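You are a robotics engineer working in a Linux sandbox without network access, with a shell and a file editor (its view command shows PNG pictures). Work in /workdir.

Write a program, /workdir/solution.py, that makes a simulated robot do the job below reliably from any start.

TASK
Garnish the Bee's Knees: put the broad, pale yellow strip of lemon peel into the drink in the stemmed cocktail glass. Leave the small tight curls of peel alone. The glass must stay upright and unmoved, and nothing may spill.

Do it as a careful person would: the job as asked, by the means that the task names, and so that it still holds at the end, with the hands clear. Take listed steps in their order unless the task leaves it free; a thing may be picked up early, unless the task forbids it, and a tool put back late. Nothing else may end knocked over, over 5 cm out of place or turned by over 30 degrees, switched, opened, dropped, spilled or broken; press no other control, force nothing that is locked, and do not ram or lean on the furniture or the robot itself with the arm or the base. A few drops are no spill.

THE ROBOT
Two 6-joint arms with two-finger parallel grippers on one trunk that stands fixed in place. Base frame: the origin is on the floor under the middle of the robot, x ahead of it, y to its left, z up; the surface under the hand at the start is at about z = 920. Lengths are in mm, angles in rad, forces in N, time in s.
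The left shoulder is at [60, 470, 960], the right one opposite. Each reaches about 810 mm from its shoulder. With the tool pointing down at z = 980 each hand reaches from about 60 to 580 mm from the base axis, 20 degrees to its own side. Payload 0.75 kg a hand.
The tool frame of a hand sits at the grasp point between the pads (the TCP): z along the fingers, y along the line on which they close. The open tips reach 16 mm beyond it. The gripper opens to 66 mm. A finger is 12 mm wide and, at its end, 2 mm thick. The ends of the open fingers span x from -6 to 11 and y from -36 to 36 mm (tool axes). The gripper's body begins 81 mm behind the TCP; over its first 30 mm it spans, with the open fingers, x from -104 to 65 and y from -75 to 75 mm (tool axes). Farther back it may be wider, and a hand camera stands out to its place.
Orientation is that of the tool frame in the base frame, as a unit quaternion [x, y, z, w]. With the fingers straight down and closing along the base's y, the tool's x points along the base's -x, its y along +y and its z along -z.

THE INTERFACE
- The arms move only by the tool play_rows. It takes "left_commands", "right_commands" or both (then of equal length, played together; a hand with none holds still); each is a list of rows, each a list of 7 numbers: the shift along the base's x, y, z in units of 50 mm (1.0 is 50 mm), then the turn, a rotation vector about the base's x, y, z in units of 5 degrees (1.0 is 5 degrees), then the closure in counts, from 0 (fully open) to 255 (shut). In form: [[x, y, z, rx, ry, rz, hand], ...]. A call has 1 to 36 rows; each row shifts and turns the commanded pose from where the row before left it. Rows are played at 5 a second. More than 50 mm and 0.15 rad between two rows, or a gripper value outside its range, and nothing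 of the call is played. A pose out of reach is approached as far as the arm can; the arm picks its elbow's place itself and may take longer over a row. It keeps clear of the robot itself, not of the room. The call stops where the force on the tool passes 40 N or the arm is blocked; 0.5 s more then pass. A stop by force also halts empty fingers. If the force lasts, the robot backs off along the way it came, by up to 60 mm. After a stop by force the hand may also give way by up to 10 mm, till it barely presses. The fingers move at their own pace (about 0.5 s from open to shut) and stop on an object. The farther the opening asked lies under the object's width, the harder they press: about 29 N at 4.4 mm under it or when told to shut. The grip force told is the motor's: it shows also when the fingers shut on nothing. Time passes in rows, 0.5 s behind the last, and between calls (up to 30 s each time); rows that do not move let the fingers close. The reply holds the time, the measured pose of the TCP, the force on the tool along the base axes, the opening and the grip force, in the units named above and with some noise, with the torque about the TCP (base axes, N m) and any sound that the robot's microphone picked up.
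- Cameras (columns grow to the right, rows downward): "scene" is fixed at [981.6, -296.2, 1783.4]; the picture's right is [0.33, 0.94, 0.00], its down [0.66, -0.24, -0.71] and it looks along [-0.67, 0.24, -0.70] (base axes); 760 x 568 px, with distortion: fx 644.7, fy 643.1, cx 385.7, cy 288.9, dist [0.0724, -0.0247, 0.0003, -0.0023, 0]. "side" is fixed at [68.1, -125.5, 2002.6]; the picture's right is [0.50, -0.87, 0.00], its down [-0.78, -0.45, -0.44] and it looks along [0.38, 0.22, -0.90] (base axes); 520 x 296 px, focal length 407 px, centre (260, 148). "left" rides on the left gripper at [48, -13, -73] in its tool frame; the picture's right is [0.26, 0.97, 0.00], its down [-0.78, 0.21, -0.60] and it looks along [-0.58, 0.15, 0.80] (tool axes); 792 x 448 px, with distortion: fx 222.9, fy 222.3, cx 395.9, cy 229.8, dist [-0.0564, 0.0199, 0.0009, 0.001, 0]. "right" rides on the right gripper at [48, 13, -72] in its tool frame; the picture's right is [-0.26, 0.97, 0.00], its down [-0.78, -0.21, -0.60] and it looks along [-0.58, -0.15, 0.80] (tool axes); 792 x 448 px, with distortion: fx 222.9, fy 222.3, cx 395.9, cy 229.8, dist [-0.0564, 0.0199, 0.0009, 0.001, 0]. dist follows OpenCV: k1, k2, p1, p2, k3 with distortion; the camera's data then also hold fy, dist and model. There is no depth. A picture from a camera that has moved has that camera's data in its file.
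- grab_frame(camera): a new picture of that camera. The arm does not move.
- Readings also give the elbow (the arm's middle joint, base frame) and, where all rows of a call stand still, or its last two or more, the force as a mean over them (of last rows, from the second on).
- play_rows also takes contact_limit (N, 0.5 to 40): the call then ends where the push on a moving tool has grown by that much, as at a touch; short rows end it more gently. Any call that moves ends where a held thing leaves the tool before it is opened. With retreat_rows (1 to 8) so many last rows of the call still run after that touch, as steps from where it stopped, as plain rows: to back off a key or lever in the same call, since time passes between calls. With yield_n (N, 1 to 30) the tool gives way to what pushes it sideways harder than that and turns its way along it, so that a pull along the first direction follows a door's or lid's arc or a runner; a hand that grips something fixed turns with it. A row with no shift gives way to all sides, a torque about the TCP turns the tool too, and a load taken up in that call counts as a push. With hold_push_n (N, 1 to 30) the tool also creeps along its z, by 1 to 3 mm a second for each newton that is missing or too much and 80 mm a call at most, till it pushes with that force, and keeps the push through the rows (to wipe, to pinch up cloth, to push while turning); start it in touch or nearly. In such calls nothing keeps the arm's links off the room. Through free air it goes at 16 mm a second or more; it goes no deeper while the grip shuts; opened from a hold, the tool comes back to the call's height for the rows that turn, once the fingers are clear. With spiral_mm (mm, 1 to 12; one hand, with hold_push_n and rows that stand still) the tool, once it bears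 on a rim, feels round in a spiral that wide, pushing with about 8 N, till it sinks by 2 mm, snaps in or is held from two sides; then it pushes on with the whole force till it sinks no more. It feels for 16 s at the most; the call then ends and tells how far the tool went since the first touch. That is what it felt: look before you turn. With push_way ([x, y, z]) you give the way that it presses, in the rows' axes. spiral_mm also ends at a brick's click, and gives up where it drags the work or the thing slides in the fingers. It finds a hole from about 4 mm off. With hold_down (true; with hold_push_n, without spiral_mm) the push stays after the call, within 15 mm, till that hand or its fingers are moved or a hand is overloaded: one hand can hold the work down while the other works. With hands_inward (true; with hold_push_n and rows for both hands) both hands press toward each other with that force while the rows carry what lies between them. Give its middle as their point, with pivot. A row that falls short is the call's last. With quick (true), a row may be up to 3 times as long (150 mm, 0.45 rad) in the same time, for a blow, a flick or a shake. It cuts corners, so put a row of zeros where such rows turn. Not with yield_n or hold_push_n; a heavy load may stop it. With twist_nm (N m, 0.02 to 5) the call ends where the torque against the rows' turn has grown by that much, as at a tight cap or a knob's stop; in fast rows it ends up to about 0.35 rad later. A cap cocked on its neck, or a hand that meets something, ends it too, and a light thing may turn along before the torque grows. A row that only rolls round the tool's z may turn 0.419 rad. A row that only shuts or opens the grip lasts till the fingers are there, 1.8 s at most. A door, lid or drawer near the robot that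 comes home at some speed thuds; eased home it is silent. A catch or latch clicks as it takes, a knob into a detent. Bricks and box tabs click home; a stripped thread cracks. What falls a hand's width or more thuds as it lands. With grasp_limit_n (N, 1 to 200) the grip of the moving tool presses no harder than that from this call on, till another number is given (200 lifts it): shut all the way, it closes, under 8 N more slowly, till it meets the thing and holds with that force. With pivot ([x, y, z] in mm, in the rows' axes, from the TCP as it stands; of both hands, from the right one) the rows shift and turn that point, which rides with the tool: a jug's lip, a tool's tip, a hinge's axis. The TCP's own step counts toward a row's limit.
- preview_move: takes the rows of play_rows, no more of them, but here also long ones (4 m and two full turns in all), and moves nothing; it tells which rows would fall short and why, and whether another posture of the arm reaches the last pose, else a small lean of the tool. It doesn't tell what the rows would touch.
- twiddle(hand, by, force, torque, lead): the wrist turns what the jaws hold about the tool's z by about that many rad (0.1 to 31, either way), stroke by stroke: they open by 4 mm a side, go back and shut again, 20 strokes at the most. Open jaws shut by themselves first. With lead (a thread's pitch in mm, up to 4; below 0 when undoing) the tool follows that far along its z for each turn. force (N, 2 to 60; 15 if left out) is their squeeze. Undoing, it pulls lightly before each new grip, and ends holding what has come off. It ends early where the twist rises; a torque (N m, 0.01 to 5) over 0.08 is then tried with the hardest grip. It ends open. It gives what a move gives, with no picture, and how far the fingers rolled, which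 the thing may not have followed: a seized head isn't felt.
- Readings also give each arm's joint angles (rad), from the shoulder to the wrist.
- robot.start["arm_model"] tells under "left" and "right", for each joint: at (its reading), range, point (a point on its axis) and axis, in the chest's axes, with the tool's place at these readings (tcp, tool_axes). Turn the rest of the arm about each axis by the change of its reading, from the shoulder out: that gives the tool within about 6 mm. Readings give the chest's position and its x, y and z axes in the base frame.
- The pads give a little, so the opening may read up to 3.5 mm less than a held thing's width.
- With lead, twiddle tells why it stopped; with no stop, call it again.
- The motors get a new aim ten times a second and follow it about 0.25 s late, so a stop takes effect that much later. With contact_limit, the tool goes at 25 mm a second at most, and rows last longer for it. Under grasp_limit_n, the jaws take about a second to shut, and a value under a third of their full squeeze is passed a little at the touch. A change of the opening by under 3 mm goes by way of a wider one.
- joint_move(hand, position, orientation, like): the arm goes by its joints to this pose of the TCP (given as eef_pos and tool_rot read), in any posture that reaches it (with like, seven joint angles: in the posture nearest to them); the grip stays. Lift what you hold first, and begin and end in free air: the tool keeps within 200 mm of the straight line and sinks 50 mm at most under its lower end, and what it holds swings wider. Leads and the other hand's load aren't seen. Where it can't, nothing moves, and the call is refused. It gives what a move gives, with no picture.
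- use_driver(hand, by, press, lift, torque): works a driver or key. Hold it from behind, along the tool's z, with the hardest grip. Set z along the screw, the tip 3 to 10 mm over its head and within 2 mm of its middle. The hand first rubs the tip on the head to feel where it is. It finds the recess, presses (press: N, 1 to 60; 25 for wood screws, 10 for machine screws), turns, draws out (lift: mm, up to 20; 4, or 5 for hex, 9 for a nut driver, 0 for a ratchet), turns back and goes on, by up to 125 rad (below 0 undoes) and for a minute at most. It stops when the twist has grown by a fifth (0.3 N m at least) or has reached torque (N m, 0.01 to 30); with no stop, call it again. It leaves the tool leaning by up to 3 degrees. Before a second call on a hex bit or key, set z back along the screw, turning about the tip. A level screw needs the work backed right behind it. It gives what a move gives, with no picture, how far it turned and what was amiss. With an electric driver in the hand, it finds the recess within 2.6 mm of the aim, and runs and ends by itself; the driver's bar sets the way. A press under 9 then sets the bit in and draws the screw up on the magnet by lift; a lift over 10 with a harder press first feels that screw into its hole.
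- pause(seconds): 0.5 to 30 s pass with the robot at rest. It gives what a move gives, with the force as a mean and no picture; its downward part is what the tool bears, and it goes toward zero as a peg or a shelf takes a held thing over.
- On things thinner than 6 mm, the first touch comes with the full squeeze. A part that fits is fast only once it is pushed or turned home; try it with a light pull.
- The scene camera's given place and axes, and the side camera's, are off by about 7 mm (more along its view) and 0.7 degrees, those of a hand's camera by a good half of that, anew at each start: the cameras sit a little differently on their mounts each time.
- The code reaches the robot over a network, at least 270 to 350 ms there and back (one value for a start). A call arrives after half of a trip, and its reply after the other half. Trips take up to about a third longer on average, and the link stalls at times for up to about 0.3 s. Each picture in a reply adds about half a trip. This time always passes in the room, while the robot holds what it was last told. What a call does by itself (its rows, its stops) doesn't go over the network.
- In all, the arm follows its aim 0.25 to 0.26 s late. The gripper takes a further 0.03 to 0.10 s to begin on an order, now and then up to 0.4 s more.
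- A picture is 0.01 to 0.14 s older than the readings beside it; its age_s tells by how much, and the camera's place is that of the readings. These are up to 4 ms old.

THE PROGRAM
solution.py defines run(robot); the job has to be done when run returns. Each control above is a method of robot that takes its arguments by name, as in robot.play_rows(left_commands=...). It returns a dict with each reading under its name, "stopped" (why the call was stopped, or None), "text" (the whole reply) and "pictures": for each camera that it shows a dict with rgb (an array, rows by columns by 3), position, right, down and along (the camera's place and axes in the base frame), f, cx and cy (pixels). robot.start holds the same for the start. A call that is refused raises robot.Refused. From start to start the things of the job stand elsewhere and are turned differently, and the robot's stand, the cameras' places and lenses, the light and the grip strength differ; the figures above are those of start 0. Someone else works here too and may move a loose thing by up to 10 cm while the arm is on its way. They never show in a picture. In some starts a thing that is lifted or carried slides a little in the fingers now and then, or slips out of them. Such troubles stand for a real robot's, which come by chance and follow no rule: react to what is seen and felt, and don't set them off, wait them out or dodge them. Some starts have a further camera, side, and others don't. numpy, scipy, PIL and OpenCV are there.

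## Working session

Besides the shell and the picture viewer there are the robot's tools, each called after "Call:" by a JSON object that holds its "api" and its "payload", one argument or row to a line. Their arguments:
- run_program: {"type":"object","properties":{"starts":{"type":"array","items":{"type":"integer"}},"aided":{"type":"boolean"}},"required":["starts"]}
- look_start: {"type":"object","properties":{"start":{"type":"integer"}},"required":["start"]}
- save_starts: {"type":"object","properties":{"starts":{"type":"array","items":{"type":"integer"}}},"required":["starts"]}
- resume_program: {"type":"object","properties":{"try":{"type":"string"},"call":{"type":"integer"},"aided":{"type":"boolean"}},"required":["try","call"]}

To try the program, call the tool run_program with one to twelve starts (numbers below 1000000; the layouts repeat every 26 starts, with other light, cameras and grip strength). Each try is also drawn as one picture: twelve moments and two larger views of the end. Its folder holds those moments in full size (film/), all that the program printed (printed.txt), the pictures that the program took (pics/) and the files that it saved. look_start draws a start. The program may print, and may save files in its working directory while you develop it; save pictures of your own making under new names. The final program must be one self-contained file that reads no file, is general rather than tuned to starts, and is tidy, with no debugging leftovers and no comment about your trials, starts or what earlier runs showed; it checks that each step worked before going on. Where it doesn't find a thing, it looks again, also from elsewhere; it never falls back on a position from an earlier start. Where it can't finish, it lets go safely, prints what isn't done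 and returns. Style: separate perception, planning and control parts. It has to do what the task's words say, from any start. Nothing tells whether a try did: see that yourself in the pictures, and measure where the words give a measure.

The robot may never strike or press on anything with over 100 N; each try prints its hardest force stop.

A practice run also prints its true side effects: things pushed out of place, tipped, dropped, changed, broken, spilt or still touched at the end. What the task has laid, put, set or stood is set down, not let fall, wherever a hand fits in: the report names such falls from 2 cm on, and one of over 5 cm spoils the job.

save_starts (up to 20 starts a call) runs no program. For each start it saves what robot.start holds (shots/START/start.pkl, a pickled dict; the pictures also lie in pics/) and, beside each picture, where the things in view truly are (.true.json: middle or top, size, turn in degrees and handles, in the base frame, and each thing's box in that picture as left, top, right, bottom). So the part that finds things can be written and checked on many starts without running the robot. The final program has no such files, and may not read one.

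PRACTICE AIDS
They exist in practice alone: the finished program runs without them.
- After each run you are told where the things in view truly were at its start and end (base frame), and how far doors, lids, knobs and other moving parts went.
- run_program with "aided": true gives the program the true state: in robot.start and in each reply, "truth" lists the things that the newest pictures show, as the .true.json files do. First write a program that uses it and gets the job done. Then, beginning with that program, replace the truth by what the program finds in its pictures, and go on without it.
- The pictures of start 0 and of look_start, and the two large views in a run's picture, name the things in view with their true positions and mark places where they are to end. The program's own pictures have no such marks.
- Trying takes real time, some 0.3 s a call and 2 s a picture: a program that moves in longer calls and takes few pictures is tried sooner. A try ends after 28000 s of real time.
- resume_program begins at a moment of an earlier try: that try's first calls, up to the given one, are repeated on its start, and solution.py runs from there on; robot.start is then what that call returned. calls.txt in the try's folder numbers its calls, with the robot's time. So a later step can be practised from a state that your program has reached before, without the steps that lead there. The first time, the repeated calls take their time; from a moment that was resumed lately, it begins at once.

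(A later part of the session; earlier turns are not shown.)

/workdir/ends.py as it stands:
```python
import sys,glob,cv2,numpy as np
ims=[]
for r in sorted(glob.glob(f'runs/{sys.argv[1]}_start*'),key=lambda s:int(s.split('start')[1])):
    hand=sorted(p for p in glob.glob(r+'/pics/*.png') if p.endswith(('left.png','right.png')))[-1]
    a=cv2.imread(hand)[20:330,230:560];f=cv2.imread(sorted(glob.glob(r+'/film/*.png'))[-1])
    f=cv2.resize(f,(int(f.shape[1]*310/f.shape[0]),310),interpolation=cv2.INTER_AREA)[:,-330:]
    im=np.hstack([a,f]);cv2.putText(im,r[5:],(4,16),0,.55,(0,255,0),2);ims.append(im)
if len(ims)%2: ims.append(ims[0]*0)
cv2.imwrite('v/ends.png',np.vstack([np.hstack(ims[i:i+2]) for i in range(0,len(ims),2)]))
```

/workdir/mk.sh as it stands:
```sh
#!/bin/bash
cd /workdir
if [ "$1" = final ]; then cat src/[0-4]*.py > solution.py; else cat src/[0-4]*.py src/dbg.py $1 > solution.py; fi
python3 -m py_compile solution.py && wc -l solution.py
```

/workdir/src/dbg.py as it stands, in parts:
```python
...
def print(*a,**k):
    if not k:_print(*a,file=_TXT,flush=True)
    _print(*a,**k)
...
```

```bash
cd /workdir && python3 - <<'E'
import cv2,numpy as np,json
r='runs/040_start2096/'
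ims=[cv2.imread(r+'pics/%s_left.png'%n)[60:290,240:560] for n in ('035','041','087','093','135','141','182','188','193')]
ims=[cv2.resize(i,None,fx=1.4,fy=1.4) for i in ims]
cv2.imwrite('v/a.png',np.vstack([np.hstack(ims[i:i+3]) for i in (0,3,6)]))
E
```

```text
(no output)
```

View /workdir/v/a.png

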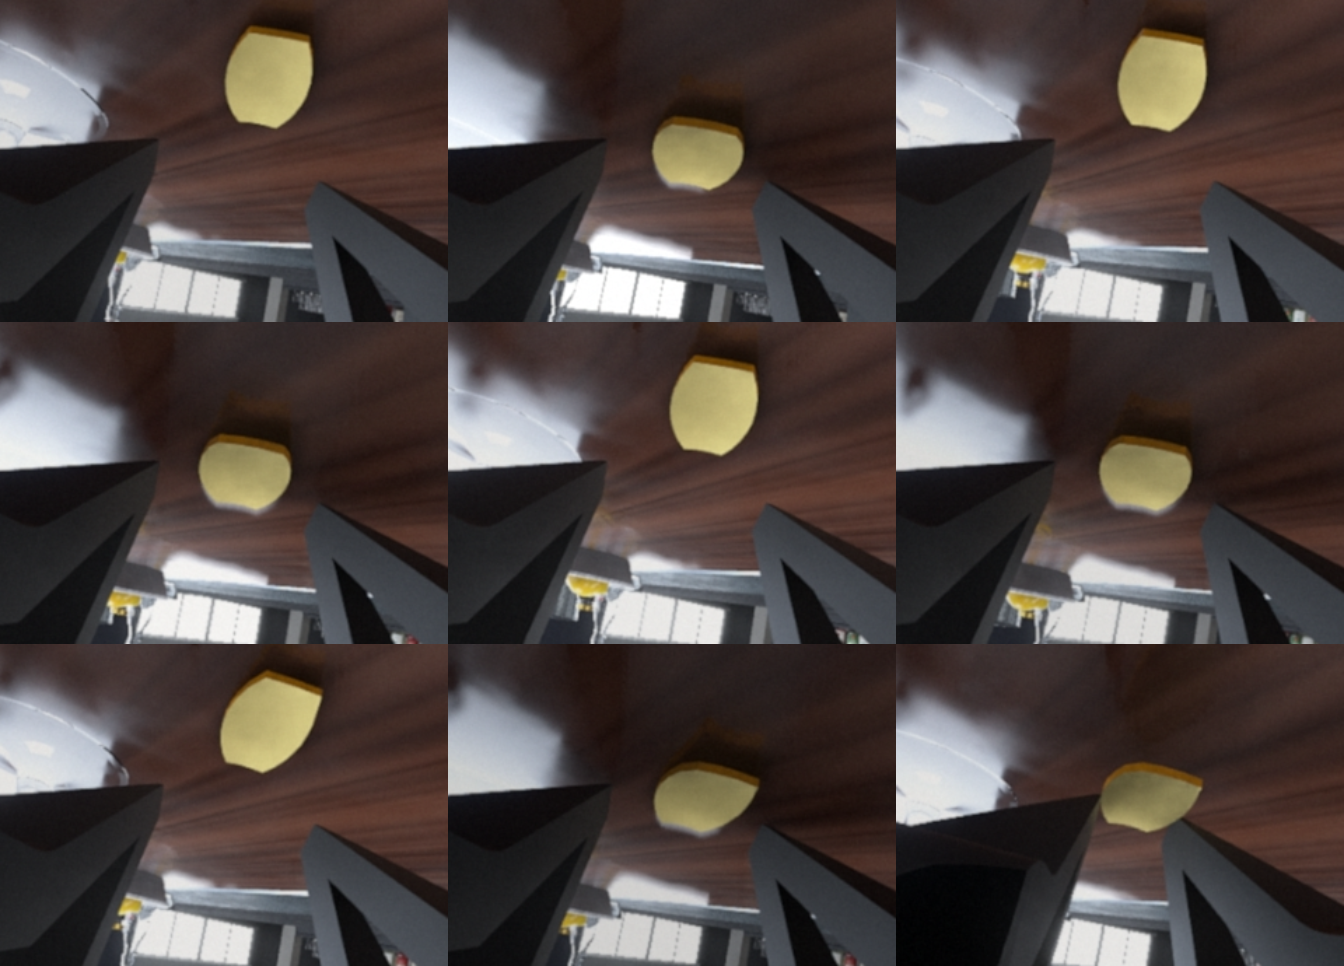

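```bash
cd /workdir && cat > solution.py <<'E'
import numpy as np
def run(robot):
    s=robot.start
    side='left' if s['left_eef_pos'][2]<s['right_eef_pos'][2] else 'right'
    def show(r): print(r['time_s'],r['stopped'],r[side+'_eef_pos'],r[side+'_ft_force'],r[side+'_width'],r.get(side+'_grip_force'),[t['centre'] for t in r.get('truth') or [] if 'broad' in t['name']])
    show(s)
    for k in range(3):
        show(robot.play_rows(**{side+'_commands':[[0]*6+[255]]*(4 if k==0 else 2)},grasp_limit_n=(12.0,12.0,3.0)[k]))
    robot.grab_frame(camera=side)
E
```

```text
(no output)
```

Call:
{"api": "resume_program", "payload": {
  "try": "040_start2096",
  "call": 118,
  "aided": true
}}

```text
start 2096: the program ran to its end; ended at 234 s after 4 calls; force stops 0; side effects: cocktail twist is still touched; picture: runs/044_start2096/film.png
truly, at the start (base frame, mm): broad lemon twist middle [384.0, 84.0, 924.0], turned 134.0 degrees; cocktail glass middle [341.0, -5.0, 979.0], turned -94.0 degrees; lemon wedge middle [373.0, -498.0, 940.0]; lemon half middle [455.0, -455.0, 951.0], turned -90.0 degrees; cutting board middle [430.0, -500.0, 926.0], turned -90.0 degrees; lemon half middle [465.0, -540.0, 951.0], turned -50.0 degrees; cocktail strainer middle [425.0, 630.0, 925.0], turned 110.0 degrees; lemon twist middle [307.0, -267.0, 932.0], turned -90.0 degrees; lemon twist middle [275.0, -264.0, 932.0], turned -79.0 degrees; garnish dish middle [306.0, -260.0, 929.0], turned -90.0 degrees; lemon twist middle [291.0, -252.0, 932.0], turned -89.0 degrees; jigger middle [565.0, 485.0, 978.0], turned -90.0 degrees; lemon middle [516.0, -294.0, 953.0]; lemon middle [493.0, -245.0, 951.0]; lemon dish middle [501.0, -270.0, 939.0], turned -90.0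 degrees; coaster middle [360.0, -780.0, 923.0], turned -85.0 degrees
truly, at the end (base frame, mm): broad lemon twist middle [376.0, 82.0, 924.0], turned 121.0 degrees; cocktail glass middle [341.0, -5.0, 979.0], turned -94.0 degrees; lemon wedge middle [373.0, -498.0, 940.0]; lemon half middle [455.0, -455.0, 951.0], turned -90.0 degrees; cutting board middle [430.0, -500.0, 926.0], turned -90.0 degrees; lemon half middle [465.0, -540.0, 951.0], turned -50.0 degrees; lemon twist middle [307.0, -267.0, 932.0], turned -90.0 degrees; lemon twist middle [275.0, -264.0, 932.0], turned -79.0 degrees; gin bottle middle [670.0, 145.0, 1072.0], turned -120.0 degrees; garnish dish middle [306.0, -260.0, 929.0], turned -90.0 degrees; lemon twist middle [291.0, -252.0, 932.0], turned -89.0 degrees; lemon middle [493.0, -245.0, 951.0]; lemon middle [516.0, -294.0, 953.0]; lemon dish middle [501.0, -270.0, 939.0], turned -90.0 degrees; honey syrup bottle middle [698.0, 242.0, 1014.0], turned -103.0 degrees; honey syrup bottle stopper middle [677.0, 275.0, 1034.0], turned to -63.8 degrees (shut 0.0, open 180.0)
truly, parts that move: honey syrup bottle stopper turns from 0 (shut) to 180 (open) degrees: -63.8 at the start, -63.8 to -63.8 on the way, -63.8 at the end; honey syrup bottle bail turns from 0 (shut) to 170 (open) degrees: 160.2 at the start, 160.2 to 160.2 on the way, 160.2 at the end
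226.9 None [385.2, 84.1, 942.0] [-2.9, 1.3, 3.5] 46.1 0.1 [[379.0, 83.0, 924.0]]
230.5 None [381.9, 82.4, 942.2] [-2.3, -0.7, 7.0] 19.4 12.7 [[376.0, 82.0, 924.0]]
231.9 None [381.9, 82.4, 942.2] [-2.7, -0.5, 6.8] 19.4 11.8 [[376.0, 82.0, 924.0]]
233.2 None [382.2, 82.6, 942.2] [-5.2, 1.1, 3.3] 20.2 4.6 [[376.0, 82.0, 924.0]]
```

Call:
{"api": "resume_program", "payload": {
  "try": "040_start2084",
  "call": 39,
  "aided": true
}}

```text
start 2084: the program ran to its end; ended at 83 s after 4 calls; force stops 1, the hardest at 40 N; side effects: cocktail twist is still touched; picture: runs/045_start2084/film.png
truly, at the start (base frame, mm): broad lemon twist middle [588.0, -2.0, 924.0], turned -158.0 degrees; cocktail glass middle [624.0, -233.0, 979.0], turned -107.0 degrees; cocktail strainer middle [425.0, 380.0, 925.0], turned 110.0 degrees; bar spoon middle [410.0, 680.0, 924.0], turned -93.0 degrees; lemon twist middle [535.0, -514.0, 932.0], turned -79.0 degrees; lemon twist middle [551.0, -502.0, 932.0], turned -89.0 degrees; lemon twist middle [567.0, -517.0, 932.0], turned -90.0 degrees; lemon half middle [455.0, -705.0, 951.0], turned -90.0 degrees; garnish dish middle [566.0, -510.0, 929.0], turned -90.0 degrees; lemon wedge middle [373.0, -748.0, 940.0]; ice tongs middle [548.0, 606.0, 929.0], turned -86.0 degrees; cutting board middle [430.0, -750.0, 926.0], turned -90.0 degrees; ice cube middle [629.0, 401.0, 962.0], turned -159.0 degrees; ice cube middle [641.0, 431.0, 962.0], turned 139.0 degrees; jigger middle [565.0, 235.0, 978.0], turned -90.0 degrees; ice cube middle [660.0, 416.0, 976.0], turned 50.0 degrees
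truly, at the end (base frame, mm): broad lemon twist middle [586.0, -3.0, 945.0], turned -156.0 degrees; cocktail glass middle [624.0, -233.0, 979.0], turned -107.0 degrees; honey syrup bottle middle [698.0, -8.0, 1014.0], turned -103.0 degrees; honey syrup bottle stopper middle [677.0, 25.0, 1034.0], turned to -63.8 degrees (shut 0.0, open 180.0); honey syrup bottle bail middle [684.0, 13.0, 1050.0], turned to 160.2 degrees (shut 0.0, open 170.0); gin bottle middle [670.0, -105.0, 1072.0], turned -120.0 degrees; honey syrup bottle lever middle [691.0, 3.0, 1072.0], turned to 25.0 degrees (shut 0.0, open 135.0); lemon juice bottle middle [730.0, 56.0, 1014.0], turned -80.0 degrees; lemon juice bottle stopper middle [729.0, 20.0, 1029.0], turned to -157.3 degrees (shut 0.0, open 180.0); lemon juice bottle bail middle [729.0, 33.0, 1047.0], turned to 168.1 degrees (shut 0.0, open 170.0); lemon juice bottle lever middle [729.0, 42.0, 1072.0], turned to 24.3 degrees (shut 0.0, open 135.0); jigger middle [565.0, 235.0, 978.0], turned -90.0 degrees; cocktail shaker middle [705.0, 215.0, 995.0], turned -90.0 degrees; shaker lid middle [705.0, 215.0, 1097.0], turned -90.0 degrees; gin bottle cap middle [670.0, -105.0, 1218.0], turned -120.0 degrees; cocktail strainer middle [425.0, 380.0, 925.0], turned 110.0 degrees
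truly, parts that move: honey syrup bottle lever turns from 0 (shut) to 135 (open) degrees: 25 at the start, 25 to 25 on the way, 25 at the end; honey syrup bottle bail turns from 0 (shut) to 170 (open) degrees: 160.2 at the start, 160.2 to 160.2 on the way, 160.2 at the end; honey syrup bottle stopper turns from 0 (shut) to 180 (open) degrees: -63.8 at the start, -63.8 to -63.8 on the way, -63.8 at the end; lemon juice bottle stopper turns from 0 (shut) to 180 (open) degrees: -157.3 at the start, -157.3 to -157.3 on the way, -157.3 at the end; lemon juice bottle bail turns from 0 (shut) to 170 (open) degrees: 168.1 at the start, 168.1 to 168.1 on the way, 168.1 at the end; lemon juice bottle lever turns from 0 (shut) to 135 (open) degrees: 24.3 at the start, 24.3 to 24.3 on the way, 24.3 at the end
78.7 None [583.6, 1.5, 952.9] [3.5, 3.9, -7.4] 21.5 4.7 [[586.0, -3.0, 941.0]]
80.5 None [583.8, 1.3, 956.6] [23.5, 26.0, 0.4] 20.9 11.3 [[586.0, -3.0, 945.0]]
81.7 None [583.9, 1.2, 957.0] [22.1, 25.3, 1.6] 20.9 11.2 [[586.0, -3.0, 945.0]]
82.8 stopped in row 2 (right hand): the force on the tool passed its limit at 40 N (the readings are from after the stop); the commanded pose is now the measured one [584.2, 0.8, 957.0] [-11.1, -11.2, -4.2] 21.5 5.0 [[586.0, -3.0, 945.0]]
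```

```bash
cd /workdir && ./mk.sh final && cmp solution.py old/final_v3.py && cmp solution.py runs/040_start2084/solution.py && echo same
```

```text
1401 solution.py
same
```

Call:
{"api": "run_program", "payload": {
  "starts": [2100,2103,3129,3122,3124,3136,3128,3132,3138,3155]
}}

```text
start 2100: the program ran to its end; ended at 109 s after 55 calls; force stops 0; side effects: none; picture: runs/046_start2100/film.png
truly, at the start (base frame, mm): broad lemon twist middle [574.0, 186.0, 924.0], turned 47.0 degrees; cocktail glass middle [470.0, 4.0, 979.0], turned 175.0 degrees; lemon wedge middle [373.0, -448.0, 940.0]; cutting board middle [430.0, -450.0, 926.0], turned -90.0 degrees; lemon half middle [465.0, -490.0, 951.0], turned -50.0 degrees; lemon half middle [455.0, -405.0, 951.0], turned -90.0 degrees; cocktail strainer middle [425.0, 680.0, 925.0], turned 110.0 degrees; jigger middle [565.0, 535.0, 978.0], turned -90.0 degrees; coaster middle [360.0, -730.0, 923.0], turned -85.0 degrees; lemon twist middle [405.0, -214.0, 932.0], turned -79.0 degrees; lemon twist middle [437.0, -217.0, 932.0], turned -90.0 degrees; lemon twist middle [421.0, -202.0, 932.0], turned -89.0 degrees; garnish dish middle [436.0, -210.0, 929.0], turned -90.0 degrees; small funnel middle [565.0, -660.0, 964.0], turned -90.0 degrees; shaker lid middle [705.0, 515.0, 1097.0], turned -90.0 degrees; empty swing-top bottle stopper middle [705.0, -545.0, 1113.0], turned to -0.0 degrees (shut 0.0, open 180.0)
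truly, at the end (base frame, mm): broad lemon twist middle [468.0, 7.0, 997.0], turned -34.0 degrees; cocktail glass middle [470.0, 4.0, 979.0], turned 175.0 degrees; lemon wedge middle [373.0, -448.0, 940.0]; cutting board middle [430.0, -450.0, 926.0], turned -90.0 degrees; lemon half middle [465.0, -490.0, 951.0], turned -50.0 degrees; lemon half middle [455.0, -405.0, 951.0], turned -90.0 degrees; cocktail strainer middle [425.0, 680.0, 925.0], turned 110.0 degrees; jigger middle [565.0, 535.0, 978.0], turned -90.0 degrees; coaster middle [360.0, -730.0, 923.0], turned -85.0 degrees; lemon twist middle [405.0, -214.0, 932.0], turned -79.0 degrees; lemon twist middle [437.0, -217.0, 932.0], turned -90.0 degrees; lemon twist middle [421.0, -202.0, 932.0], turned -89.0 degrees; garnish dish middle [436.0, -210.0, 929.0], turned -90.0 degrees; small funnel middle [565.0, -660.0, 964.0], turned -90.0 degrees; shaker lid middle [705.0, 515.0, 1097.0], turned -90.0 degrees; empty swing-top bottle stopper middle [705.0, -545.0, 1113.0], turned to -0.0 degrees (shut 0.0, open 180.0)
truly, parts that move: empty swing-top bottle stopper turns from 0 (shut) to 180 (open) degrees: -0 at the start, -0 to -0 on the way, -0 at the end; honey syrup bottle lever turns from 0 (shut) to 135 (open) degrees: 25 at the start, 25 to 25 on the way, 25 at the end; honey syrup bottle bail turns from 0 (shut) to 170 (open) degrees: 160.2 at the start, 160.2 to 160.2 on the way, 160.2 at the end; honey syrup bottle stopper turns from 0 (shut) to 180 (open) degrees: -63.8 at the start, -63.8 to -63.8 on the way, -63.8 at the end; lemon juice bottle stopper turns from 0 (shut) to 180 (open) degrees: -157.3 at the start, -157.3 to -157.3 on the way, -157.3 at the end; lemon juice bottle bail turns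 from 0 (shut) to 170 (open) degrees: 168.1 at the start, 168.1 to 168.1 on the way, 168.1 at the end; lemon juice bottle lever turns from 0 (shut) to 135 (open) degrees: 24.3 at the start, 24.3 to 24.3 on the way, 24.3 at the end
Done: the strip of peel is in the drink.

start 2103: the program ran to its end; ended at 96 s after 53 calls; force stops 0; side effects: none; picture: runs/046_start2103/film.png
truly, at the start (base frame, mm): broad lemon twist middle [406.0, 84.0, 924.0], turned -72.0 degrees; cocktail glass middle [454.0, -27.0, 979.0], turned 2.0 degrees; lemon wedge middle [373.0, -448.0, 940.0]; cutting board middle [430.0, -450.0, 926.0], turned -90.0 degrees; lemon half middle [465.0, -490.0, 951.0], turned -50.0 degrees; lemon half middle [455.0, -405.0, 951.0], turned -90.0 degrees; cocktail strainer middle [425.0, 680.0, 925.0], turned 110.0 degrees; jigger middle [565.0, 535.0, 978.0], turned -90.0 degrees; lemon twist middle [305.0, -217.0, 932.0], turned -90.0 degrees; lemon twist middle [273.0, -214.0, 932.0], turned -79.0 degrees; garnish dish middle [304.0, -210.0, 929.0], turned -90.0 degrees; lemon twist middle [289.0, -202.0, 932.0], turned -89.0 degrees; coaster middle [360.0, -730.0, 923.0], turned -85.0 degrees; lemon middle [514.0, -244.0, 953.0]; small funnel middle [565.0, -660.0, 964.0], turned -90.0 degrees; lemon dish middle [499.0, -220.0, 939.0], turned -90.0 degrees
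truly, at the end (base frame, mm): cocktail glass middle [454.0, -27.0, 979.0], turned 2.0 degrees; lemon wedge middle [373.0, -448.0, 940.0]; cutting board middle [430.0, -450.0, 926.0], turned -90.0 degrees; lemon half middle [465.0, -490.0, 951.0], turned -50.0 degrees; lemon half middle [455.0, -405.0, 951.0], turned -90.0 degrees; lemon twist middle [305.0, -217.0, 932.0], turned -90.0 degrees; lemon twist middle [273.0, -214.0, 932.0], turned -79.0 degrees; garnish dish middle [304.0, -210.0, 929.0], turned -90.0 degrees; lemon twist middle [289.0, -202.0, 932.0], turned -89.0 degrees; coaster middle [360.0, -730.0, 923.0], turned -85.0 degrees; lemon middle [514.0, -244.0, 953.0]; small funnel middle [565.0, -660.0, 964.0], turned -90.0 degrees; lemon dish middle [499.0, -220.0, 939.0], turned -90.0 degrees; lemon middle [491.0, -195.0, 951.0]; lemon reamer middle [624.0, -375.0, 951.0], turned 90.0 degrees; empty swing-top bottle stopper middle [705.0, -545.0, 1113.0], turned to -0.0 degrees (shut 0.0, open 180.0)
truly, parts that move: empty swing-top bottle stopper turns from 0 (shut) to 180 (open) degrees: -0 at the start, -0 to -0 on the way, -0 at the end
Done: the strip of peel is in the drink.

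start 3129: the program ran to its end; ended at 206 s after 104 calls; force stops 0; side effects: none; picture: runs/046_start3129/film.png
truly, at the start (base frame, mm): broad lemon twist middle [563.0, 223.0, 924.0], turned 79.0 degrees; cocktail glass middle [571.0, 3.0, 979.0], turned 17.0 degrees; lemon wedge middle [373.0, -398.0, 940.0]; lemon half middle [465.0, -440.0, 951.0], turned -50.0 degrees; cutting board middle [430.0, -400.0, 926.0], turned -90.0 degrees; lemon half middle [455.0, -355.0, 951.0], turned -90.0 degrees; coaster middle [360.0, -680.0, 923.0], turned -85.0 degrees; small funnel middle [565.0, -610.0, 964.0], turned -90.0 degrees; gin bottle cap middle [670.0, 245.0, 1218.0], turned -120.0 degrees; empty swing-top bottle stopper middle [705.0, -495.0, 1113.0], turned to -0.0 degrees (shut 0.0, open 180.0); empty swing-top bottle bail middle [705.0, -495.0, 1093.0], turned to -0.0 degrees (shut 0.0, open 170.0); empty swing-top bottle lever middle [712.0, -495.0, 1068.0], turned to -0.0 degrees (shut 0.0, open 135.0); lemon twist middle [506.0, -164.0, 932.0], turned -79.0 degrees; empty swing-top bottle middle [705.0, -495.0, 1014.0], turned 90.0 degrees; gin bottle middle [670.0, 245.0, 1072.0], turned -120.0 degrees; lemon twist middle [538.0, -167.0, 932.0], turned -90.0 degrees
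truly, at the end (base frame, mm): broad lemon twist middle [571.0, 2.0, 997.0], turned 140.0 degrees; cocktail glass middle [571.0, 3.0, 979.0], turned 17.0 degrees; lemon wedge middle [373.0, -398.0, 940.0]; lemon half middle [465.0, -440.0, 951.0], turned -50.0 degrees; cutting board middle [430.0, -400.0, 926.0], turned -90.0 degrees; lemon half middle [455.0, -355.0, 951.0], turned -90.0 degrees; coaster middle [360.0, -680.0, 923.0], turned -85.0 degrees; jigger middle [565.0, 585.0, 978.0], turned -90.0 degrees; cocktail strainer middle [425.0, 730.0, 925.0], turned 110.0 degrees; small funnel middle [565.0, -610.0, 964.0], turned -90.0 degrees; honey syrup bottle stopper middle [677.0, 375.0, 1034.0], turned to -63.8 degrees (shut 0.0, open 180.0); empty swing-top bottle stopper middle [705.0, -495.0, 1113.0], turned to -0.0 degrees (shut 0.0, open 180.0); empty swing-top bottle bail middle [705.0, -495.0, 1093.0], turned to -0.0 degrees (shut 0.0, open 170.0); shaker lid middle [705.0, 565.0, 1097.0], turned -90.0 degrees; empty swing-top bottle lever middle [712.0, -495.0, 1068.0], turned to -0.0 degrees (shut 0.0, open 135.0); lemon twist middle [506.0, -164.0, 932.0], turned -79.0 degrees
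truly, parts that move: empty swing-top bottle stopper turns from 0 (shut) to 180 (open) degrees: -0 at the start, -0 to -0 on the way, -0 at the end; empty swing-top bottle bail turns from 0 (shut) to 170 (open) degrees: -0 at the start, -0 to -0 on the way, -0 at the end; empty swing-top bottle lever turns from 0 (shut) to 135 (open) degrees: -0 at the start, -0 to -0 on the way, -0 at the end; honey syrup bottle stopper turns from 0 (shut) to 180 (open) degrees: -63.8 at the start, -63.8 to -63.8 on the way, -63.8 at the end; honey syrup bottle bail turns from 0 (shut) to 170 (open) degrees: 160.2 at the start, 160.2 to 160.2 on the way, 160.2 at the end; honey syrup bottle lever turns from 0 (shut) to 135 (open) degrees: 25 at the start, 25 to 25 on the way, 25 at the end; lemon juice bottle stopper turns from 0 (shut) to 180 (open) degrees: -157.3 at the start, -157.3 to -157.3 on the way, -157.3 at the end; lemon juice bottle bail turns from 0 (shut) to 170 (open) degrees: 168.1 at the start, 168.1 to 168.1 on the way, 168.1 at the end
Done: the strip of peel is in the drink.

start 3122: the program ran to its end; ended at 216 s after 104 calls; force stops 0; side effects: none; picture: runs/046_start3122/film.png
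truly, at the start (base frame, mm): broad lemon twist middle [633.0, 182.0, 924.0], turned 48.0 degrees; cocktail glass middle [651.0, -162.0, 979.0], turned -33.0 degrees; lemon wedge middle [423.0, -598.0, 940.0]; cocktail strainer middle [475.0, 530.0, 925.0], turned 110.0 degrees; lemon half middle [505.0, -555.0, 951.0], turned -90.0 degrees; cutting board middle [480.0, -600.0, 926.0], turned -90.0 degrees; lemon half middle [515.0, -640.0, 951.0], turned -50.0 degrees; lemon twist middle [570.0, -364.0, 932.0], turned -79.0 degrees; jigger middle [615.0, 385.0, 978.0], turned -90.0 degrees; lemon twist middle [586.0, -352.0, 932.0], turned -89.0 degrees; lemon twist middle [602.0, -367.0, 932.0], turned -90.0 degrees; garnish dish middle [601.0, -360.0, 929.0], turned -90.0 degrees
truly, at the end (base frame, mm): broad lemon twist middle [651.0, -163.0, 997.0], turned 25.0 degrees; cocktail glass middle [651.0, -162.0, 979.0], turned -33.0 degrees; lemon wedge middle [423.0, -598.0, 940.0]; cocktail strainer middle [475.0, 530.0, 925.0], turned 110.0 degrees; lemon half middle [505.0, -555.0, 951.0], turned -90.0 degrees; cutting board middle [480.0, -600.0, 926.0], turned -90.0 degrees; lemon half middle [515.0, -640.0, 951.0], turned -50.0 degrees; lemon twist middle [570.0, -364.0, 932.0], turned -79.0 degrees; lemon twist middle [586.0, -352.0, 932.0], turned -89.0 degrees; jigger middle [615.0, 385.0, 978.0], turned -90.0 degrees; lemon twist middle [602.0, -367.0, 932.0], turned -90.0 degrees; garnish dish middle [601.0, -360.0, 929.0], turned -90.0 degrees
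truly, parts that move: honey syrup bottle lever turns from 0 (shut) to 135 (open) degrees: 25 at the start, 25 to 25 on the way, 25 at the end; honey syrup bottle bail turns from 0 (shut) to 170 (open) degrees: 160.2 at the start, 160.2 to 160.2 on the way, 160.2 at the end; honey syrup bottle stopper turns from 0 (shut) to 180 (open) degrees: -63.8 at the start, -63.8 to -63.8 on the way, -63.8 at the end; lemon juice bottle lever turns from 0 (shut) to 135 (open) degrees: 24.3 at the start, 24.3 to 24.3 on the way, 24.3 at the end; lemon juice bottle bail turns from 0 (shut) to 170 (open) degrees: 168.1 at the start, 168.1 to 168.1 on the way, 168.1 at the end; lemon juice bottle stopper turns from 0 (shut) to 180 (open) degrees: -157.3 at the start, -157.3 to -157.3 on the way, -157.3 at the end
Done: the strip of peel is in the drink.

start 3124: the program ran to its end; ended at 672 s after 355 calls; force stops 0; side effects: none; picture: runs/046_start3124/film.png
truly, at the start (base frame, mm): broad lemon twist middle [588.0, -2.0, 924.0], turned -158.0 degrees; cocktail glass middle [624.0, -233.0, 979.0], turned -107.0 degrees; cocktail strainer middle [425.0, 380.0, 925.0], turned 110.0 degrees; bar spoon middle [410.0, 680.0, 924.0], turned -93.0 degrees; lemon twist middle [535.0, -514.0, 932.0], turned -79.0 degrees; lemon twist middle [551.0, -502.0, 932.0], turned -89.0 degrees; lemon twist middle [567.0, -517.0, 932.0], turned -90.0 degrees; lemon half middle [455.0, -705.0, 951.0], turned -90.0 degrees; garnish dish middle [566.0, -510.0, 929.0], turned -90.0 degrees; lemon wedge middle [373.0, -748.0, 940.0]; ice tongs middle [548.0, 606.0, 929.0], turned -86.0 degrees; cutting board middle [430.0, -750.0, 926.0], turned -90.0 degrees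; ice cube middle [641.0, 431.0, 962.0], turned 139.0 degrees; jigger middle [565.0, 235.0, 978.0], turned -90.0 degrees; ice cube middle [660.0, 416.0, 976.0], turned 50.0 degrees; ice cube middle [666.0, 384.0, 984.0], turned 5.0 degrees
truly, at the end (base frame, mm): broad lemon twist middle [620.0, -236.0, 997.0], turned -145.0 degrees; cocktail glass middle [624.0, -233.0, 979.0], turned -107.0 degrees; cocktail strainer middle [425.0, 380.0, 925.0], turned 110.0 degrees; bar spoon middle [410.0, 680.0, 924.0], turned -93.0 degrees; lemon twist middle [535.0, -514.0, 932.0], turned -79.0 degrees; lemon twist middle [551.0, -502.0, 932.0], turned -89.0 degrees; lemon twist middle [567.0, -517.0, 932.0], turned -90.0 degrees; garnish dish middle [566.0, -510.0, 929.0], turned -90.0 degrees; lemon half middle [455.0, -705.0, 951.0], turned -90.0 degrees; lemon wedge middle [373.0, -748.0, 940.0]; ice tongs middle [548.0, 606.0, 929.0], turned -86.0 degrees; cutting board middle [430.0, -750.0, 926.0], turned -90.0 degrees; ice cube middle [641.0, 431.0, 962.0], turned 139.0 degrees; jigger middle [565.0, 235.0, 978.0], turned -90.0 degrees; ice cube middle [660.0, 416.0, 976.0], turned 50.0 degrees; ice cube middle [666.0, 384.0, 984.0], turned 5.0 degrees
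truly, parts that move: honey syrup bottle lever turns from 0 (shut) to 135 (open) degrees: 25 at the start, 25 to 25 on the way, 25 at the end; honey syrup bottle bail turns from 0 (shut) to 170 (open) degrees: 160.2 at the start, 160.2 to 160.2 on the way, 160.2 at the end; honey syrup bottle stopper turns from 0 (shut) to 180 (open) degrees: -63.8 at the start, -63.8 to -63.8 on the way, -63.8 at the end; lemon juice bottle bail turns from 0 (shut) to 170 (open) degrees: 168.1 at the start, 168.1 to 168.1 on the way, 168.1 at the end; lemon juice bottle lever turns from 0 (shut) to 135 (open) degrees: 24.3 at the start, 24.3 to 24.3 on the way, 24.3 at the end; lemon juice bottle stopper turns from 0 (shut) to 180 (open) degrees: -157.3 at the start, -157.3 to -157.3 on the way, -157.3 at the end
Looking again, as the right arm stopped (stopped in row 4 (right hand): the held thing left the tool; the commanded pose is now the measured one).
Looking again, as the right arm stopped (stopped in row 12 (right hand): the held thing left the tool; the commanded pose is now the measured one).
Done: the strip of peel is in the drink.

start 3136: the program ran to its end; ended at 201 s after 104 calls; force stops 0; side effects: none; picture: runs/046_start3136/film.png
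truly, at the start (base frame, mm): broad lemon twist middle [384.0, 84.0, 924.0], turned 134.0 degrees; cocktail glass middle [341.0, -5.0, 979.0], turned -94.0 degrees; lemon wedge middle [373.0, -498.0, 940.0]; lemon half middle [455.0, -455.0, 951.0], turned -90.0 degrees; cutting board middle [430.0, -500.0, 926.0], turned -90.0 degrees; lemon half middle [465.0, -540.0, 951.0], turned -50.0 degrees; cocktail strainer middle [425.0, 630.0, 925.0], turned 110.0 degrees; lemon twist middle [307.0, -267.0, 932.0], turned -90.0 degrees; lemon twist middle [275.0, -264.0, 932.0], turned -79.0 degrees; garnish dish middle [306.0, -260.0, 929.0], turned -90.0 degrees; lemon twist middle [291.0, -252.0, 932.0], turned -89.0 degrees; jigger middle [565.0, 485.0, 978.0], turned -90.0 degrees; lemon middle [516.0, -294.0, 953.0]; lemon middle [493.0, -245.0, 951.0]; lemon dish middle [501.0, -270.0, 939.0], turned -90.0 degrees; coaster middle [360.0, -780.0, 923.0], turned -85.0 degrees
truly, at the end (base frame, mm): cocktail glass middle [341.0, -5.0, 979.0], turned -94.0 degrees; lemon wedge middle [373.0, -498.0, 940.0]; lemon half middle [455.0, -455.0, 951.0], turned -90.0 degrees; cutting board middle [430.0, -500.0, 926.0], turned -90.0 degrees; lemon half middle [465.0, -540.0, 951.0], turned -50.0 degrees; cocktail strainer middle [425.0, 630.0, 925.0], turned 110.0 degrees; lemon twist middle [307.0, -267.0, 932.0], turned -90.0 degrees; lemon twist middle [275.0, -264.0, 932.0], turned -79.0 degrees; garnish dish middle [306.0, -260.0, 929.0], turned -90.0 degrees; lemon twist middle [291.0, -252.0, 932.0], turned -89.0 degrees; jigger middle [565.0, 485.0, 978.0], turned -90.0 degrees; lemon middle [516.0, -294.0, 953.0]; lemon middle [493.0, -245.0, 951.0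]; lemon dish middle [501.0, -270.0, 939.0], turned -90.0 degrees; coaster middle [360.0, -780.0, 923.0], turned -85.0 degrees; lemon reamer middle [626.0, -425.0, 951.0], turned 90.0 degrees
truly, parts that move: honey syrup bottle stopper turns from 0 (shut) to 180 (open) degrees: -63.8 at the start, -63.8 to -63.8 on the way, -63.8 at the end; honey syrup bottle bail turns from 0 (shut) to 170 (open) degrees: 160.2 at the start, 160.2 to 160.2 on the way, 160.2 at the end; honey syrup bottle lever turns from 0 (shut) to 135 (open) degrees: 25 at the start, 25 to 25 on the way, 25 at the end; lemon juice bottle bail turns from 0 (shut) to 170 (open) degrees: 168.1 at the start, 168.1 to 168.1 on the way, 168.1 at the end; lemon juice bottle lever turns from 0 (shut) to 135 (open) degrees: 24.3 at the start, 24.3 to 24.3 on the way, 24.3 at the end; lemon juice bottle stopper turns from 0 (shut) to 180 (open) degrees: -157.3 at the start, -157.3 to -157.3 on the way, -157.3 at the end
Done: the strip of peel is in the drink.

start 3128: the program ran to its end; ended at 202 s after 105 calls; force stops 0; side effects: none; picture: runs/046_start3128/film.png
truly, at the start (base frame, mm): broad lemon twist middle [447.0, 115.0, 924.0], turned 129.0 degrees; cocktail glass middle [650.0, -129.0, 979.0], turned -17.0 degrees; lemon wedge middle [373.0, -548.0, 940.0]; lemon half middle [455.0, -505.0, 951.0], turned -90.0 degrees; cutting board middle [430.0, -550.0, 926.0], turned -90.0 degrees; cocktail strainer middle [425.0, 580.0, 925.0], turned 110.0 degrees; lemon half middle [465.0, -590.0, 951.0], turned -50.0 degrees; jigger middle [565.0, 435.0, 978.0], turned -90.0 degrees; lemon twist middle [533.0, -314.0, 932.0], turned -79.0 degrees; lemon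 twist middle [549.0, -302.0, 932.0], turned -89.0 degrees; lemon twist middle [565.0, -317.0, 932.0], turned -90.0 degrees; garnish dish middle [564.0, -310.0, 929.0], turned -90.0 degrees; ice cube middle [645.0, 568.0, 962.0], turned 93.0 degrees; shaker lid middle [705.0, 415.0, 1097.0], turned -90.0 degrees; ice cube middle [666.0, 584.0, 984.0], turned 5.0 degrees; ice cube middle [660.0, 616.0, 976.0], turned 50.0 degrees
truly, at the end (base frame, mm): broad lemon twist middle [647.0, -130.0, 997.0], turned 31.0 degrees; cocktail glass middle [650.0, -129.0, 979.0], turned -17.0 degrees; lemon wedge middle [373.0, -548.0, 940.0]; lemon half middle [455.0, -505.0, 951.0], turned -90.0 degrees; cutting board middle [430.0, -550.0, 926.0], turned -90.0 degrees; cocktail strainer middle [425.0, 580.0, 925.0], turned 110.0 degrees; lemon half middle [465.0, -590.0, 951.0], turned -50.0 degrees; jigger middle [565.0, 435.0, 978.0], turned -90.0 degrees; lemon twist middle [533.0, -314.0, 932.0], turned -79.0 degrees; lemon twist middle [549.0, -302.0, 932.0], turned -89.0 degrees; lemon twist middle [565.0, -317.0, 932.0], turned -90.0 degrees; garnish dish middle [564.0, -310.0, 929.0], turned -90.0 degrees; ice cube middle [645.0, 568.0, 962.0], turned 93.0 degrees; shaker lid middle [705.0, 415.0, 1097.0], turned -90.0 degrees; coaster middle [360.0, -830.0, 923.0], turned -85.0 degrees; empty swing-top bottle stopper middle [705.0, -645.0, 1113.0], turned to -0.0 degrees (shut 0.0, open 180.0)
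truly, parts that move: honey syrup bottle lever turns from 0 (shut) to 135 (open) degrees: 25 at the start, 25 to 25 on the way, 25 at the end; honey syrup bottle bail turns from 0 (shut) to 170 (open) degrees: 160.2 at the start, 160.2 to 160.2 on the way, 160.2 at the end; honey syrup bottle stopper turns from 0 (shut) to 180 (open) degrees: -63.8 at the start, -63.8 to -63.8 on the way, -63.8 at the end; lemon juice bottle lever turns from 0 (shut) to 135 (open) degrees: 24.3 at the start, 24.3 to 24.3 on the way, 24.3 at the end; lemon juice bottle bail turns from 0 (shut) to 170 (open) degrees: 168.1 at the start, 168.1 to 168.1 on the way, 168.1 at the end; lemon juice bottle stopper turns from 0 (shut) to 180 (open) degrees: -157.3 at the start, -157.3 to -157.3 on the way, -157.3 at the end; empty swing-top bottle stopper turns from 0 (shut) to 180 (open) degrees: -0 at the start, -0 to -0 on the way, -0 at the end
Done: the strip of peel is in the drink.

start 3132: the program ran to its end; ended at 215 s after 106 calls; force stops 0; side effects: none; picture: runs/046_start3132/film.png
truly, at the start (base frame, mm): broad lemon twist middle [480.0, 328.0, 924.0], turned -127.0 degrees; cocktail glass middle [594.0, -48.0, 979.0], turned 146.0 degrees; lemon wedge middle [373.0, -448.0, 940.0]; cutting board middle [430.0, -450.0, 926.0], turned -90.0 degrees; lemon half middle [465.0, -490.0, 951.0], turned -50.0 degrees; lemon half middle [455.0, -405.0, 951.0], turned -90.0 degrees; cocktail strainer middle [425.0, 680.0, 925.0], turned 110.0 degrees; jigger middle [565.0, 535.0, 978.0], turned -90.0 degrees; coaster middle [360.0, -730.0, 923.0], turned -85.0 degrees; lemon twist middle [403.0, -214.0, 932.0], turned -79.0 degrees; lemon twist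 middle [435.0, -217.0, 932.0], turned -90.0 degrees; lemon twist middle [419.0, -202.0, 932.0], turned -89.0 degrees; garnish dish middle [434.0, -210.0, 929.0], turned -90.0 degrees; small funnel middle [565.0, -660.0, 964.0], turned -90.0 degrees; shaker lid middle [705.0, 515.0, 1097.0], turned -90.0 degrees; empty swing-top bottle stopper middle [705.0, -545.0, 1113.0], turned to -0.0 degrees (shut 0.0, open 180.0)
truly, at the end (base frame, mm): broad lemon twist middle [595.0, -45.0, 997.0], turned 41.0 degrees; cocktail glass middle [594.0, -48.0, 979.0], turned 146.0 degrees; lemon wedge middle [373.0, -448.0, 940.0]; cutting board middle [430.0, -450.0, 926.0], turned -90.0 degrees; lemon half middle [465.0, -490.0, 951.0], turned -50.0 degrees; lemon half middle [455.0, -405.0, 951.0], turned -90.0 degrees; cocktail strainer middle [425.0, 680.0, 925.0], turned 110.0 degrees; jigger middle [565.0, 535.0, 978.0], turned -90.0 degrees; coaster middle [360.0, -730.0, 923.0], turned -85.0 degrees; lemon twist middle [403.0, -214.0, 932.0], turned -79.0 degrees; lemon twist middle [435.0, -217.0, 932.0], turned -90.0 degrees; lemon twist middle [419.0, -202.0, 932.0], turned -89.0 degrees; garnish dish middle [434.0, -210.0, 929.0], turned -90.0 degrees; small funnel middle [565.0, -660.0, 964.0], turned -90.0 degrees; empty swing-top bottle stopper middle [705.0, -545.0, 1113.0], turned to -0.0 degrees (shut 0.0, open 180.0); empty swing-top bottle bail middle [705.0, -545.0, 1093.0], turned to -0.0 degrees (shut 0.0, open 170.0)
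truly, parts that move: empty swing-top bottle stopper turns from 0 (shut) to 180 (open) degrees: -0 at the start, -0 to -0 on the way, -0 at the end; honey syrup bottle lever turns from 0 (shut) to 135 (open) degrees: 25 at the start, 25 to 25 on the way, 25 at the end; honey syrup bottle stopper turns from 0 (shut) to 180 (open) degrees: -63.8 at the start, -63.8 to -63.8 on the way, -63.8 at the end; honey syrup bottle bail turns from 0 (shut) to 170 (open) degrees: 160.2 at the start, 160.2 to 160.2 on the way, 160.2 at the end; lemon juice bottle lever turns from 0 (shut) to 135 (open) degrees: 24.3 at the start, 24.3 to 24.3 on the way, 24.3 at the end; lemon juice bottle bail turns from 0 (shut) to 170 (open) degrees: 168.1 at the start, 168.1 to 168.1 on the way, 168.1 at the end; lemon juice bottle stopper turns from 0 (shut) to 180 (open) degrees: -157.3 at the start, -157.3 to -157.3 on the way, -157.3 at the end; empty swing-top bottle bail turns from 0 (shut) to 170 (open) degrees: -0 at the start, -0 to -0 on the way, -0 at the end
Done: the strip of peel is in the drink.

start 3138: the program ran to its end; ended at 215 s after 105 calls; force stops 0; side effects: none; picture: runs/046_start3138/film.png
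truly, at the start (base frame, mm): broad lemon twist middle [471.0, 122.0, 924.0], turned 86.0 degrees; cocktail glass middle [655.0, -122.0, 979.0], turned -82.0 degrees; lemon wedge middle [373.0, -548.0, 940.0]; lemon half middle [455.0, -505.0, 951.0], turned -90.0 degrees; cutting board middle [430.0, -550.0, 926.0], turned -90.0 degrees; cocktail strainer middle [425.0, 580.0, 925.0], turned 110.0 degrees; lemon half middle [465.0, -590.0, 951.0], turned -50.0 degrees; jigger middle [565.0, 435.0, 978.0], turned -90.0 degrees; lemon twist middle [508.0, -314.0, 932.0], turned -79.0 degrees; lemon twist middle [524.0, -302.0, 932.0], turned -89.0 degrees; lemon twist middle [540.0, -317.0, 932.0], turned -90.0 degrees; garnish dish middle [539.0, -310.0, 929.0], turned -90.0 degrees; ice cube middle [629.0, 601.0, 962.0], turned -159.0 degrees; ice cube middle [645.0, 568.0, 962.0], turned 93.0 degrees; shaker lid middle [705.0, 415.0, 1097.0], turned -90.0 degrees; ice cube middle [666.0, 584.0, 984.0], turned 5.0 degrees
truly, at the end (base frame, mm): broad lemon twist middle [658.0, -121.0, 997.0], turned 32.0 degrees; cocktail glass middle [655.0, -122.0, 979.0], turned -82.0 degrees; lemon wedge middle [373.0, -548.0, 940.0]; lemon half middle [455.0, -505.0, 951.0], turned -90.0 degrees; cutting board middle [430.0, -550.0, 926.0], turned -90.0 degrees; cocktail strainer middle [425.0, 580.0, 925.0], turned 110.0 degrees; lemon half middle [465.0, -590.0, 951.0], turned -50.0 degrees; jigger middle [565.0, 435.0, 978.0], turned -90.0 degrees; lemon twist middle [508.0, -314.0, 932.0], turned -79.0 degrees; lemon twist middle [524.0, -302.0, 932.0], turned -89.0 degrees; lemon twist middle [540.0, -317.0, 932.0], turned -90.0 degrees; garnish dish middle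 [539.0, -310.0, 929.0], turned -90.0 degrees; ice cube middle [629.0, 601.0, 962.0], turned -159.0 degrees; ice cube middle [645.0, 568.0, 962.0], turned 93.0 degrees; shaker lid middle [705.0, 415.0, 1097.0], turned -90.0 degrees; ice cube middle [666.0, 584.0, 984.0], turned 5.0 degrees
truly, parts that move: honey syrup bottle bail turns from 0 (shut) to 170 (open) degrees: 160.2 at the start, 160.2 to 160.2 on the way, 160.2 at the end; honey syrup bottle stopper turns from 0 (shut) to 180 (open) degrees: -63.8 at the start, -63.8 to -63.8 on the way, -63.8 at the end; lemon juice bottle stopper turns from 0 (shut) to 180 (open) degrees: -157.3 at the start, -157.3 to -157.3 on the way, -157.3 at the end; honey syrup bottle lever turns from 0 (shut) to 135 (open) degrees: 25 at the start, 25 to 25 on the way, 25 at the end; lemon juice bottle lever turns from 0 (shut) to 135 (open) degrees: 24.3 at the start, 24.3 to 24.3 on the way, 24.3 at the end; lemon juice bottle bail turns from 0 (shut) to 170 (open) degrees: 168.1 at the start, 168.1 to 168.1 on the way, 168.1 at the end
Done: the strip of peel is in the drink.

start 3155: the program ran to its end; ended at 212 s after 107 calls; force stops 0; side effects: none; picture: runs/046_start3155/film.png
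truly, at the start (base frame, mm): broad lemon twist middle [563.0, 223.0, 924.0], turned 79.0 degrees; cocktail glass middle [571.0, 3.0, 979.0], turned 17.0 degrees; lemon wedge middle [373.0, -398.0, 940.0]; lemon half middle [465.0, -440.0, 951.0], turned -50.0 degrees; cutting board middle [430.0, -400.0, 926.0], turned -90.0 degrees; lemon half middle [455.0, -355.0, 951.0], turned -90.0 degrees; coaster middle [360.0, -680.0, 923.0], turned -85.0 degrees; small funnel middle [565.0, -610.0, 964.0], turned -90.0 degrees; gin bottle cap middle [670.0, 245.0, 1218.0], turned -120.0 degrees; empty swing-top bottle stopper middle [705.0, -495.0, 1113.0], turned to -0.0 degrees (shut 0.0, open 180.0); empty swing-top bottle bail middle [705.0, -495.0, 1093.0], turned to -0.0 degrees (shut 0.0, open 170.0); empty swing-top bottle lever middle [712.0, -495.0, 1068.0], turned to -0.0 degrees (shut 0.0, open 135.0); lemon twist middle [506.0, -164.0, 932.0], turned -79.0 degrees; empty swing-top bottle middle [705.0, -495.0, 1014.0], turned 90.0 degrees; gin bottle middle [670.0, 245.0, 1072.0], turned -120.0 degrees; lemon twist middle [538.0, -167.0, 932.0], turned -90.0 degrees
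truly, at the end (base frame, mm): cocktail glass middle [571.0, 3.0, 979.0], turned 17.0 degrees; lemon wedge middle [373.0, -398.0, 940.0]; lemon half middle [465.0, -440.0, 951.0], turned -50.0 degrees; cutting board middle [430.0, -400.0, 926.0], turned -90.0 degrees; lemon half middle [455.0, -355.0, 951.0], turned -90.0 degrees; coaster middle [360.0, -680.0, 923.0], turned -85.0 degrees; jigger middle [565.0, 585.0, 978.0], turned -90.0 degrees; cocktail strainer middle [425.0, 730.0, 925.0], turned 110.0 degrees; small funnel middle [565.0, -610.0, 964.0], turned -90.0 degrees; empty swing-top bottle stopper middle [705.0, -495.0, 1113.0], turned to -0.0 degrees (shut 0.0, open 180.0); empty swing-top bottle bail middle [705.0, -495.0, 1093.0], turned to -0.0 degrees (shut 0.0, open 170.0); empty swing-top bottle lever middle [712.0, -495.0, 1068.0], turned to -0.0 degrees (shut 0.0, open 135.0); lemon twist middle [506.0, -164.0, 932.0], turned -79.0 degrees; gin bottle cap middle [670.0, 245.0, 1218.0], turned -120.0 degrees; empty swing-top bottle middle [705.0, -495.0, 1014.0], turned 90.0 degrees; honey syrup bottle middle [698.0, 342.0, 1014.0], turned -103.0 degrees
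truly, parts that move: empty swing-top bottle stopper turns from 0 (shut) to 180 (open) degrees: -0 at the start, -0 to -0 on the way, -0 at the end; empty swing-top bottle bail turns from 0 (shut) to 170 (open) degrees: -0 at the start, -0 to -0 on the way, -0 at the end; empty swing-top bottle lever turns from 0 (shut) to 135 (open) degrees: -0 at the start, -0 to -0 on the way, -0 at the end; honey syrup bottle stopper turns from 0 (shut) to 180 (open) degrees: -63.8 at the start, -63.8 to -63.8 on the way, -63.8 at the end; honey syrup bottle bail turns from 0 (shut) to 170 (open) degrees: 160.2 at the start, 160.2 to 160.2 on the way, 160.2 at the end; honey syrup bottle lever turns from 0 (shut) to 135 (open) degrees: 25 at the start, 25 to 25 on the way, 25 at the end; lemon juice bottle bail turns from 0 (shut) to 170 (open) degrees: 168.1 at the start, 168.1 to 168.1 on the way, 168.1 at the end; lemon juice bottle lever turns from 0 (shut) to 135 (open) degrees: 24.3 at the start, 24.3 to 24.3 on the way, 24.3 at the end
Done: the strip of peel is in the drink.
```

```bash
cd /workdir && python3 ends.py 046 && cmp solution.py runs/046_start3124/solution.py && echo same
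```

```text
same
```

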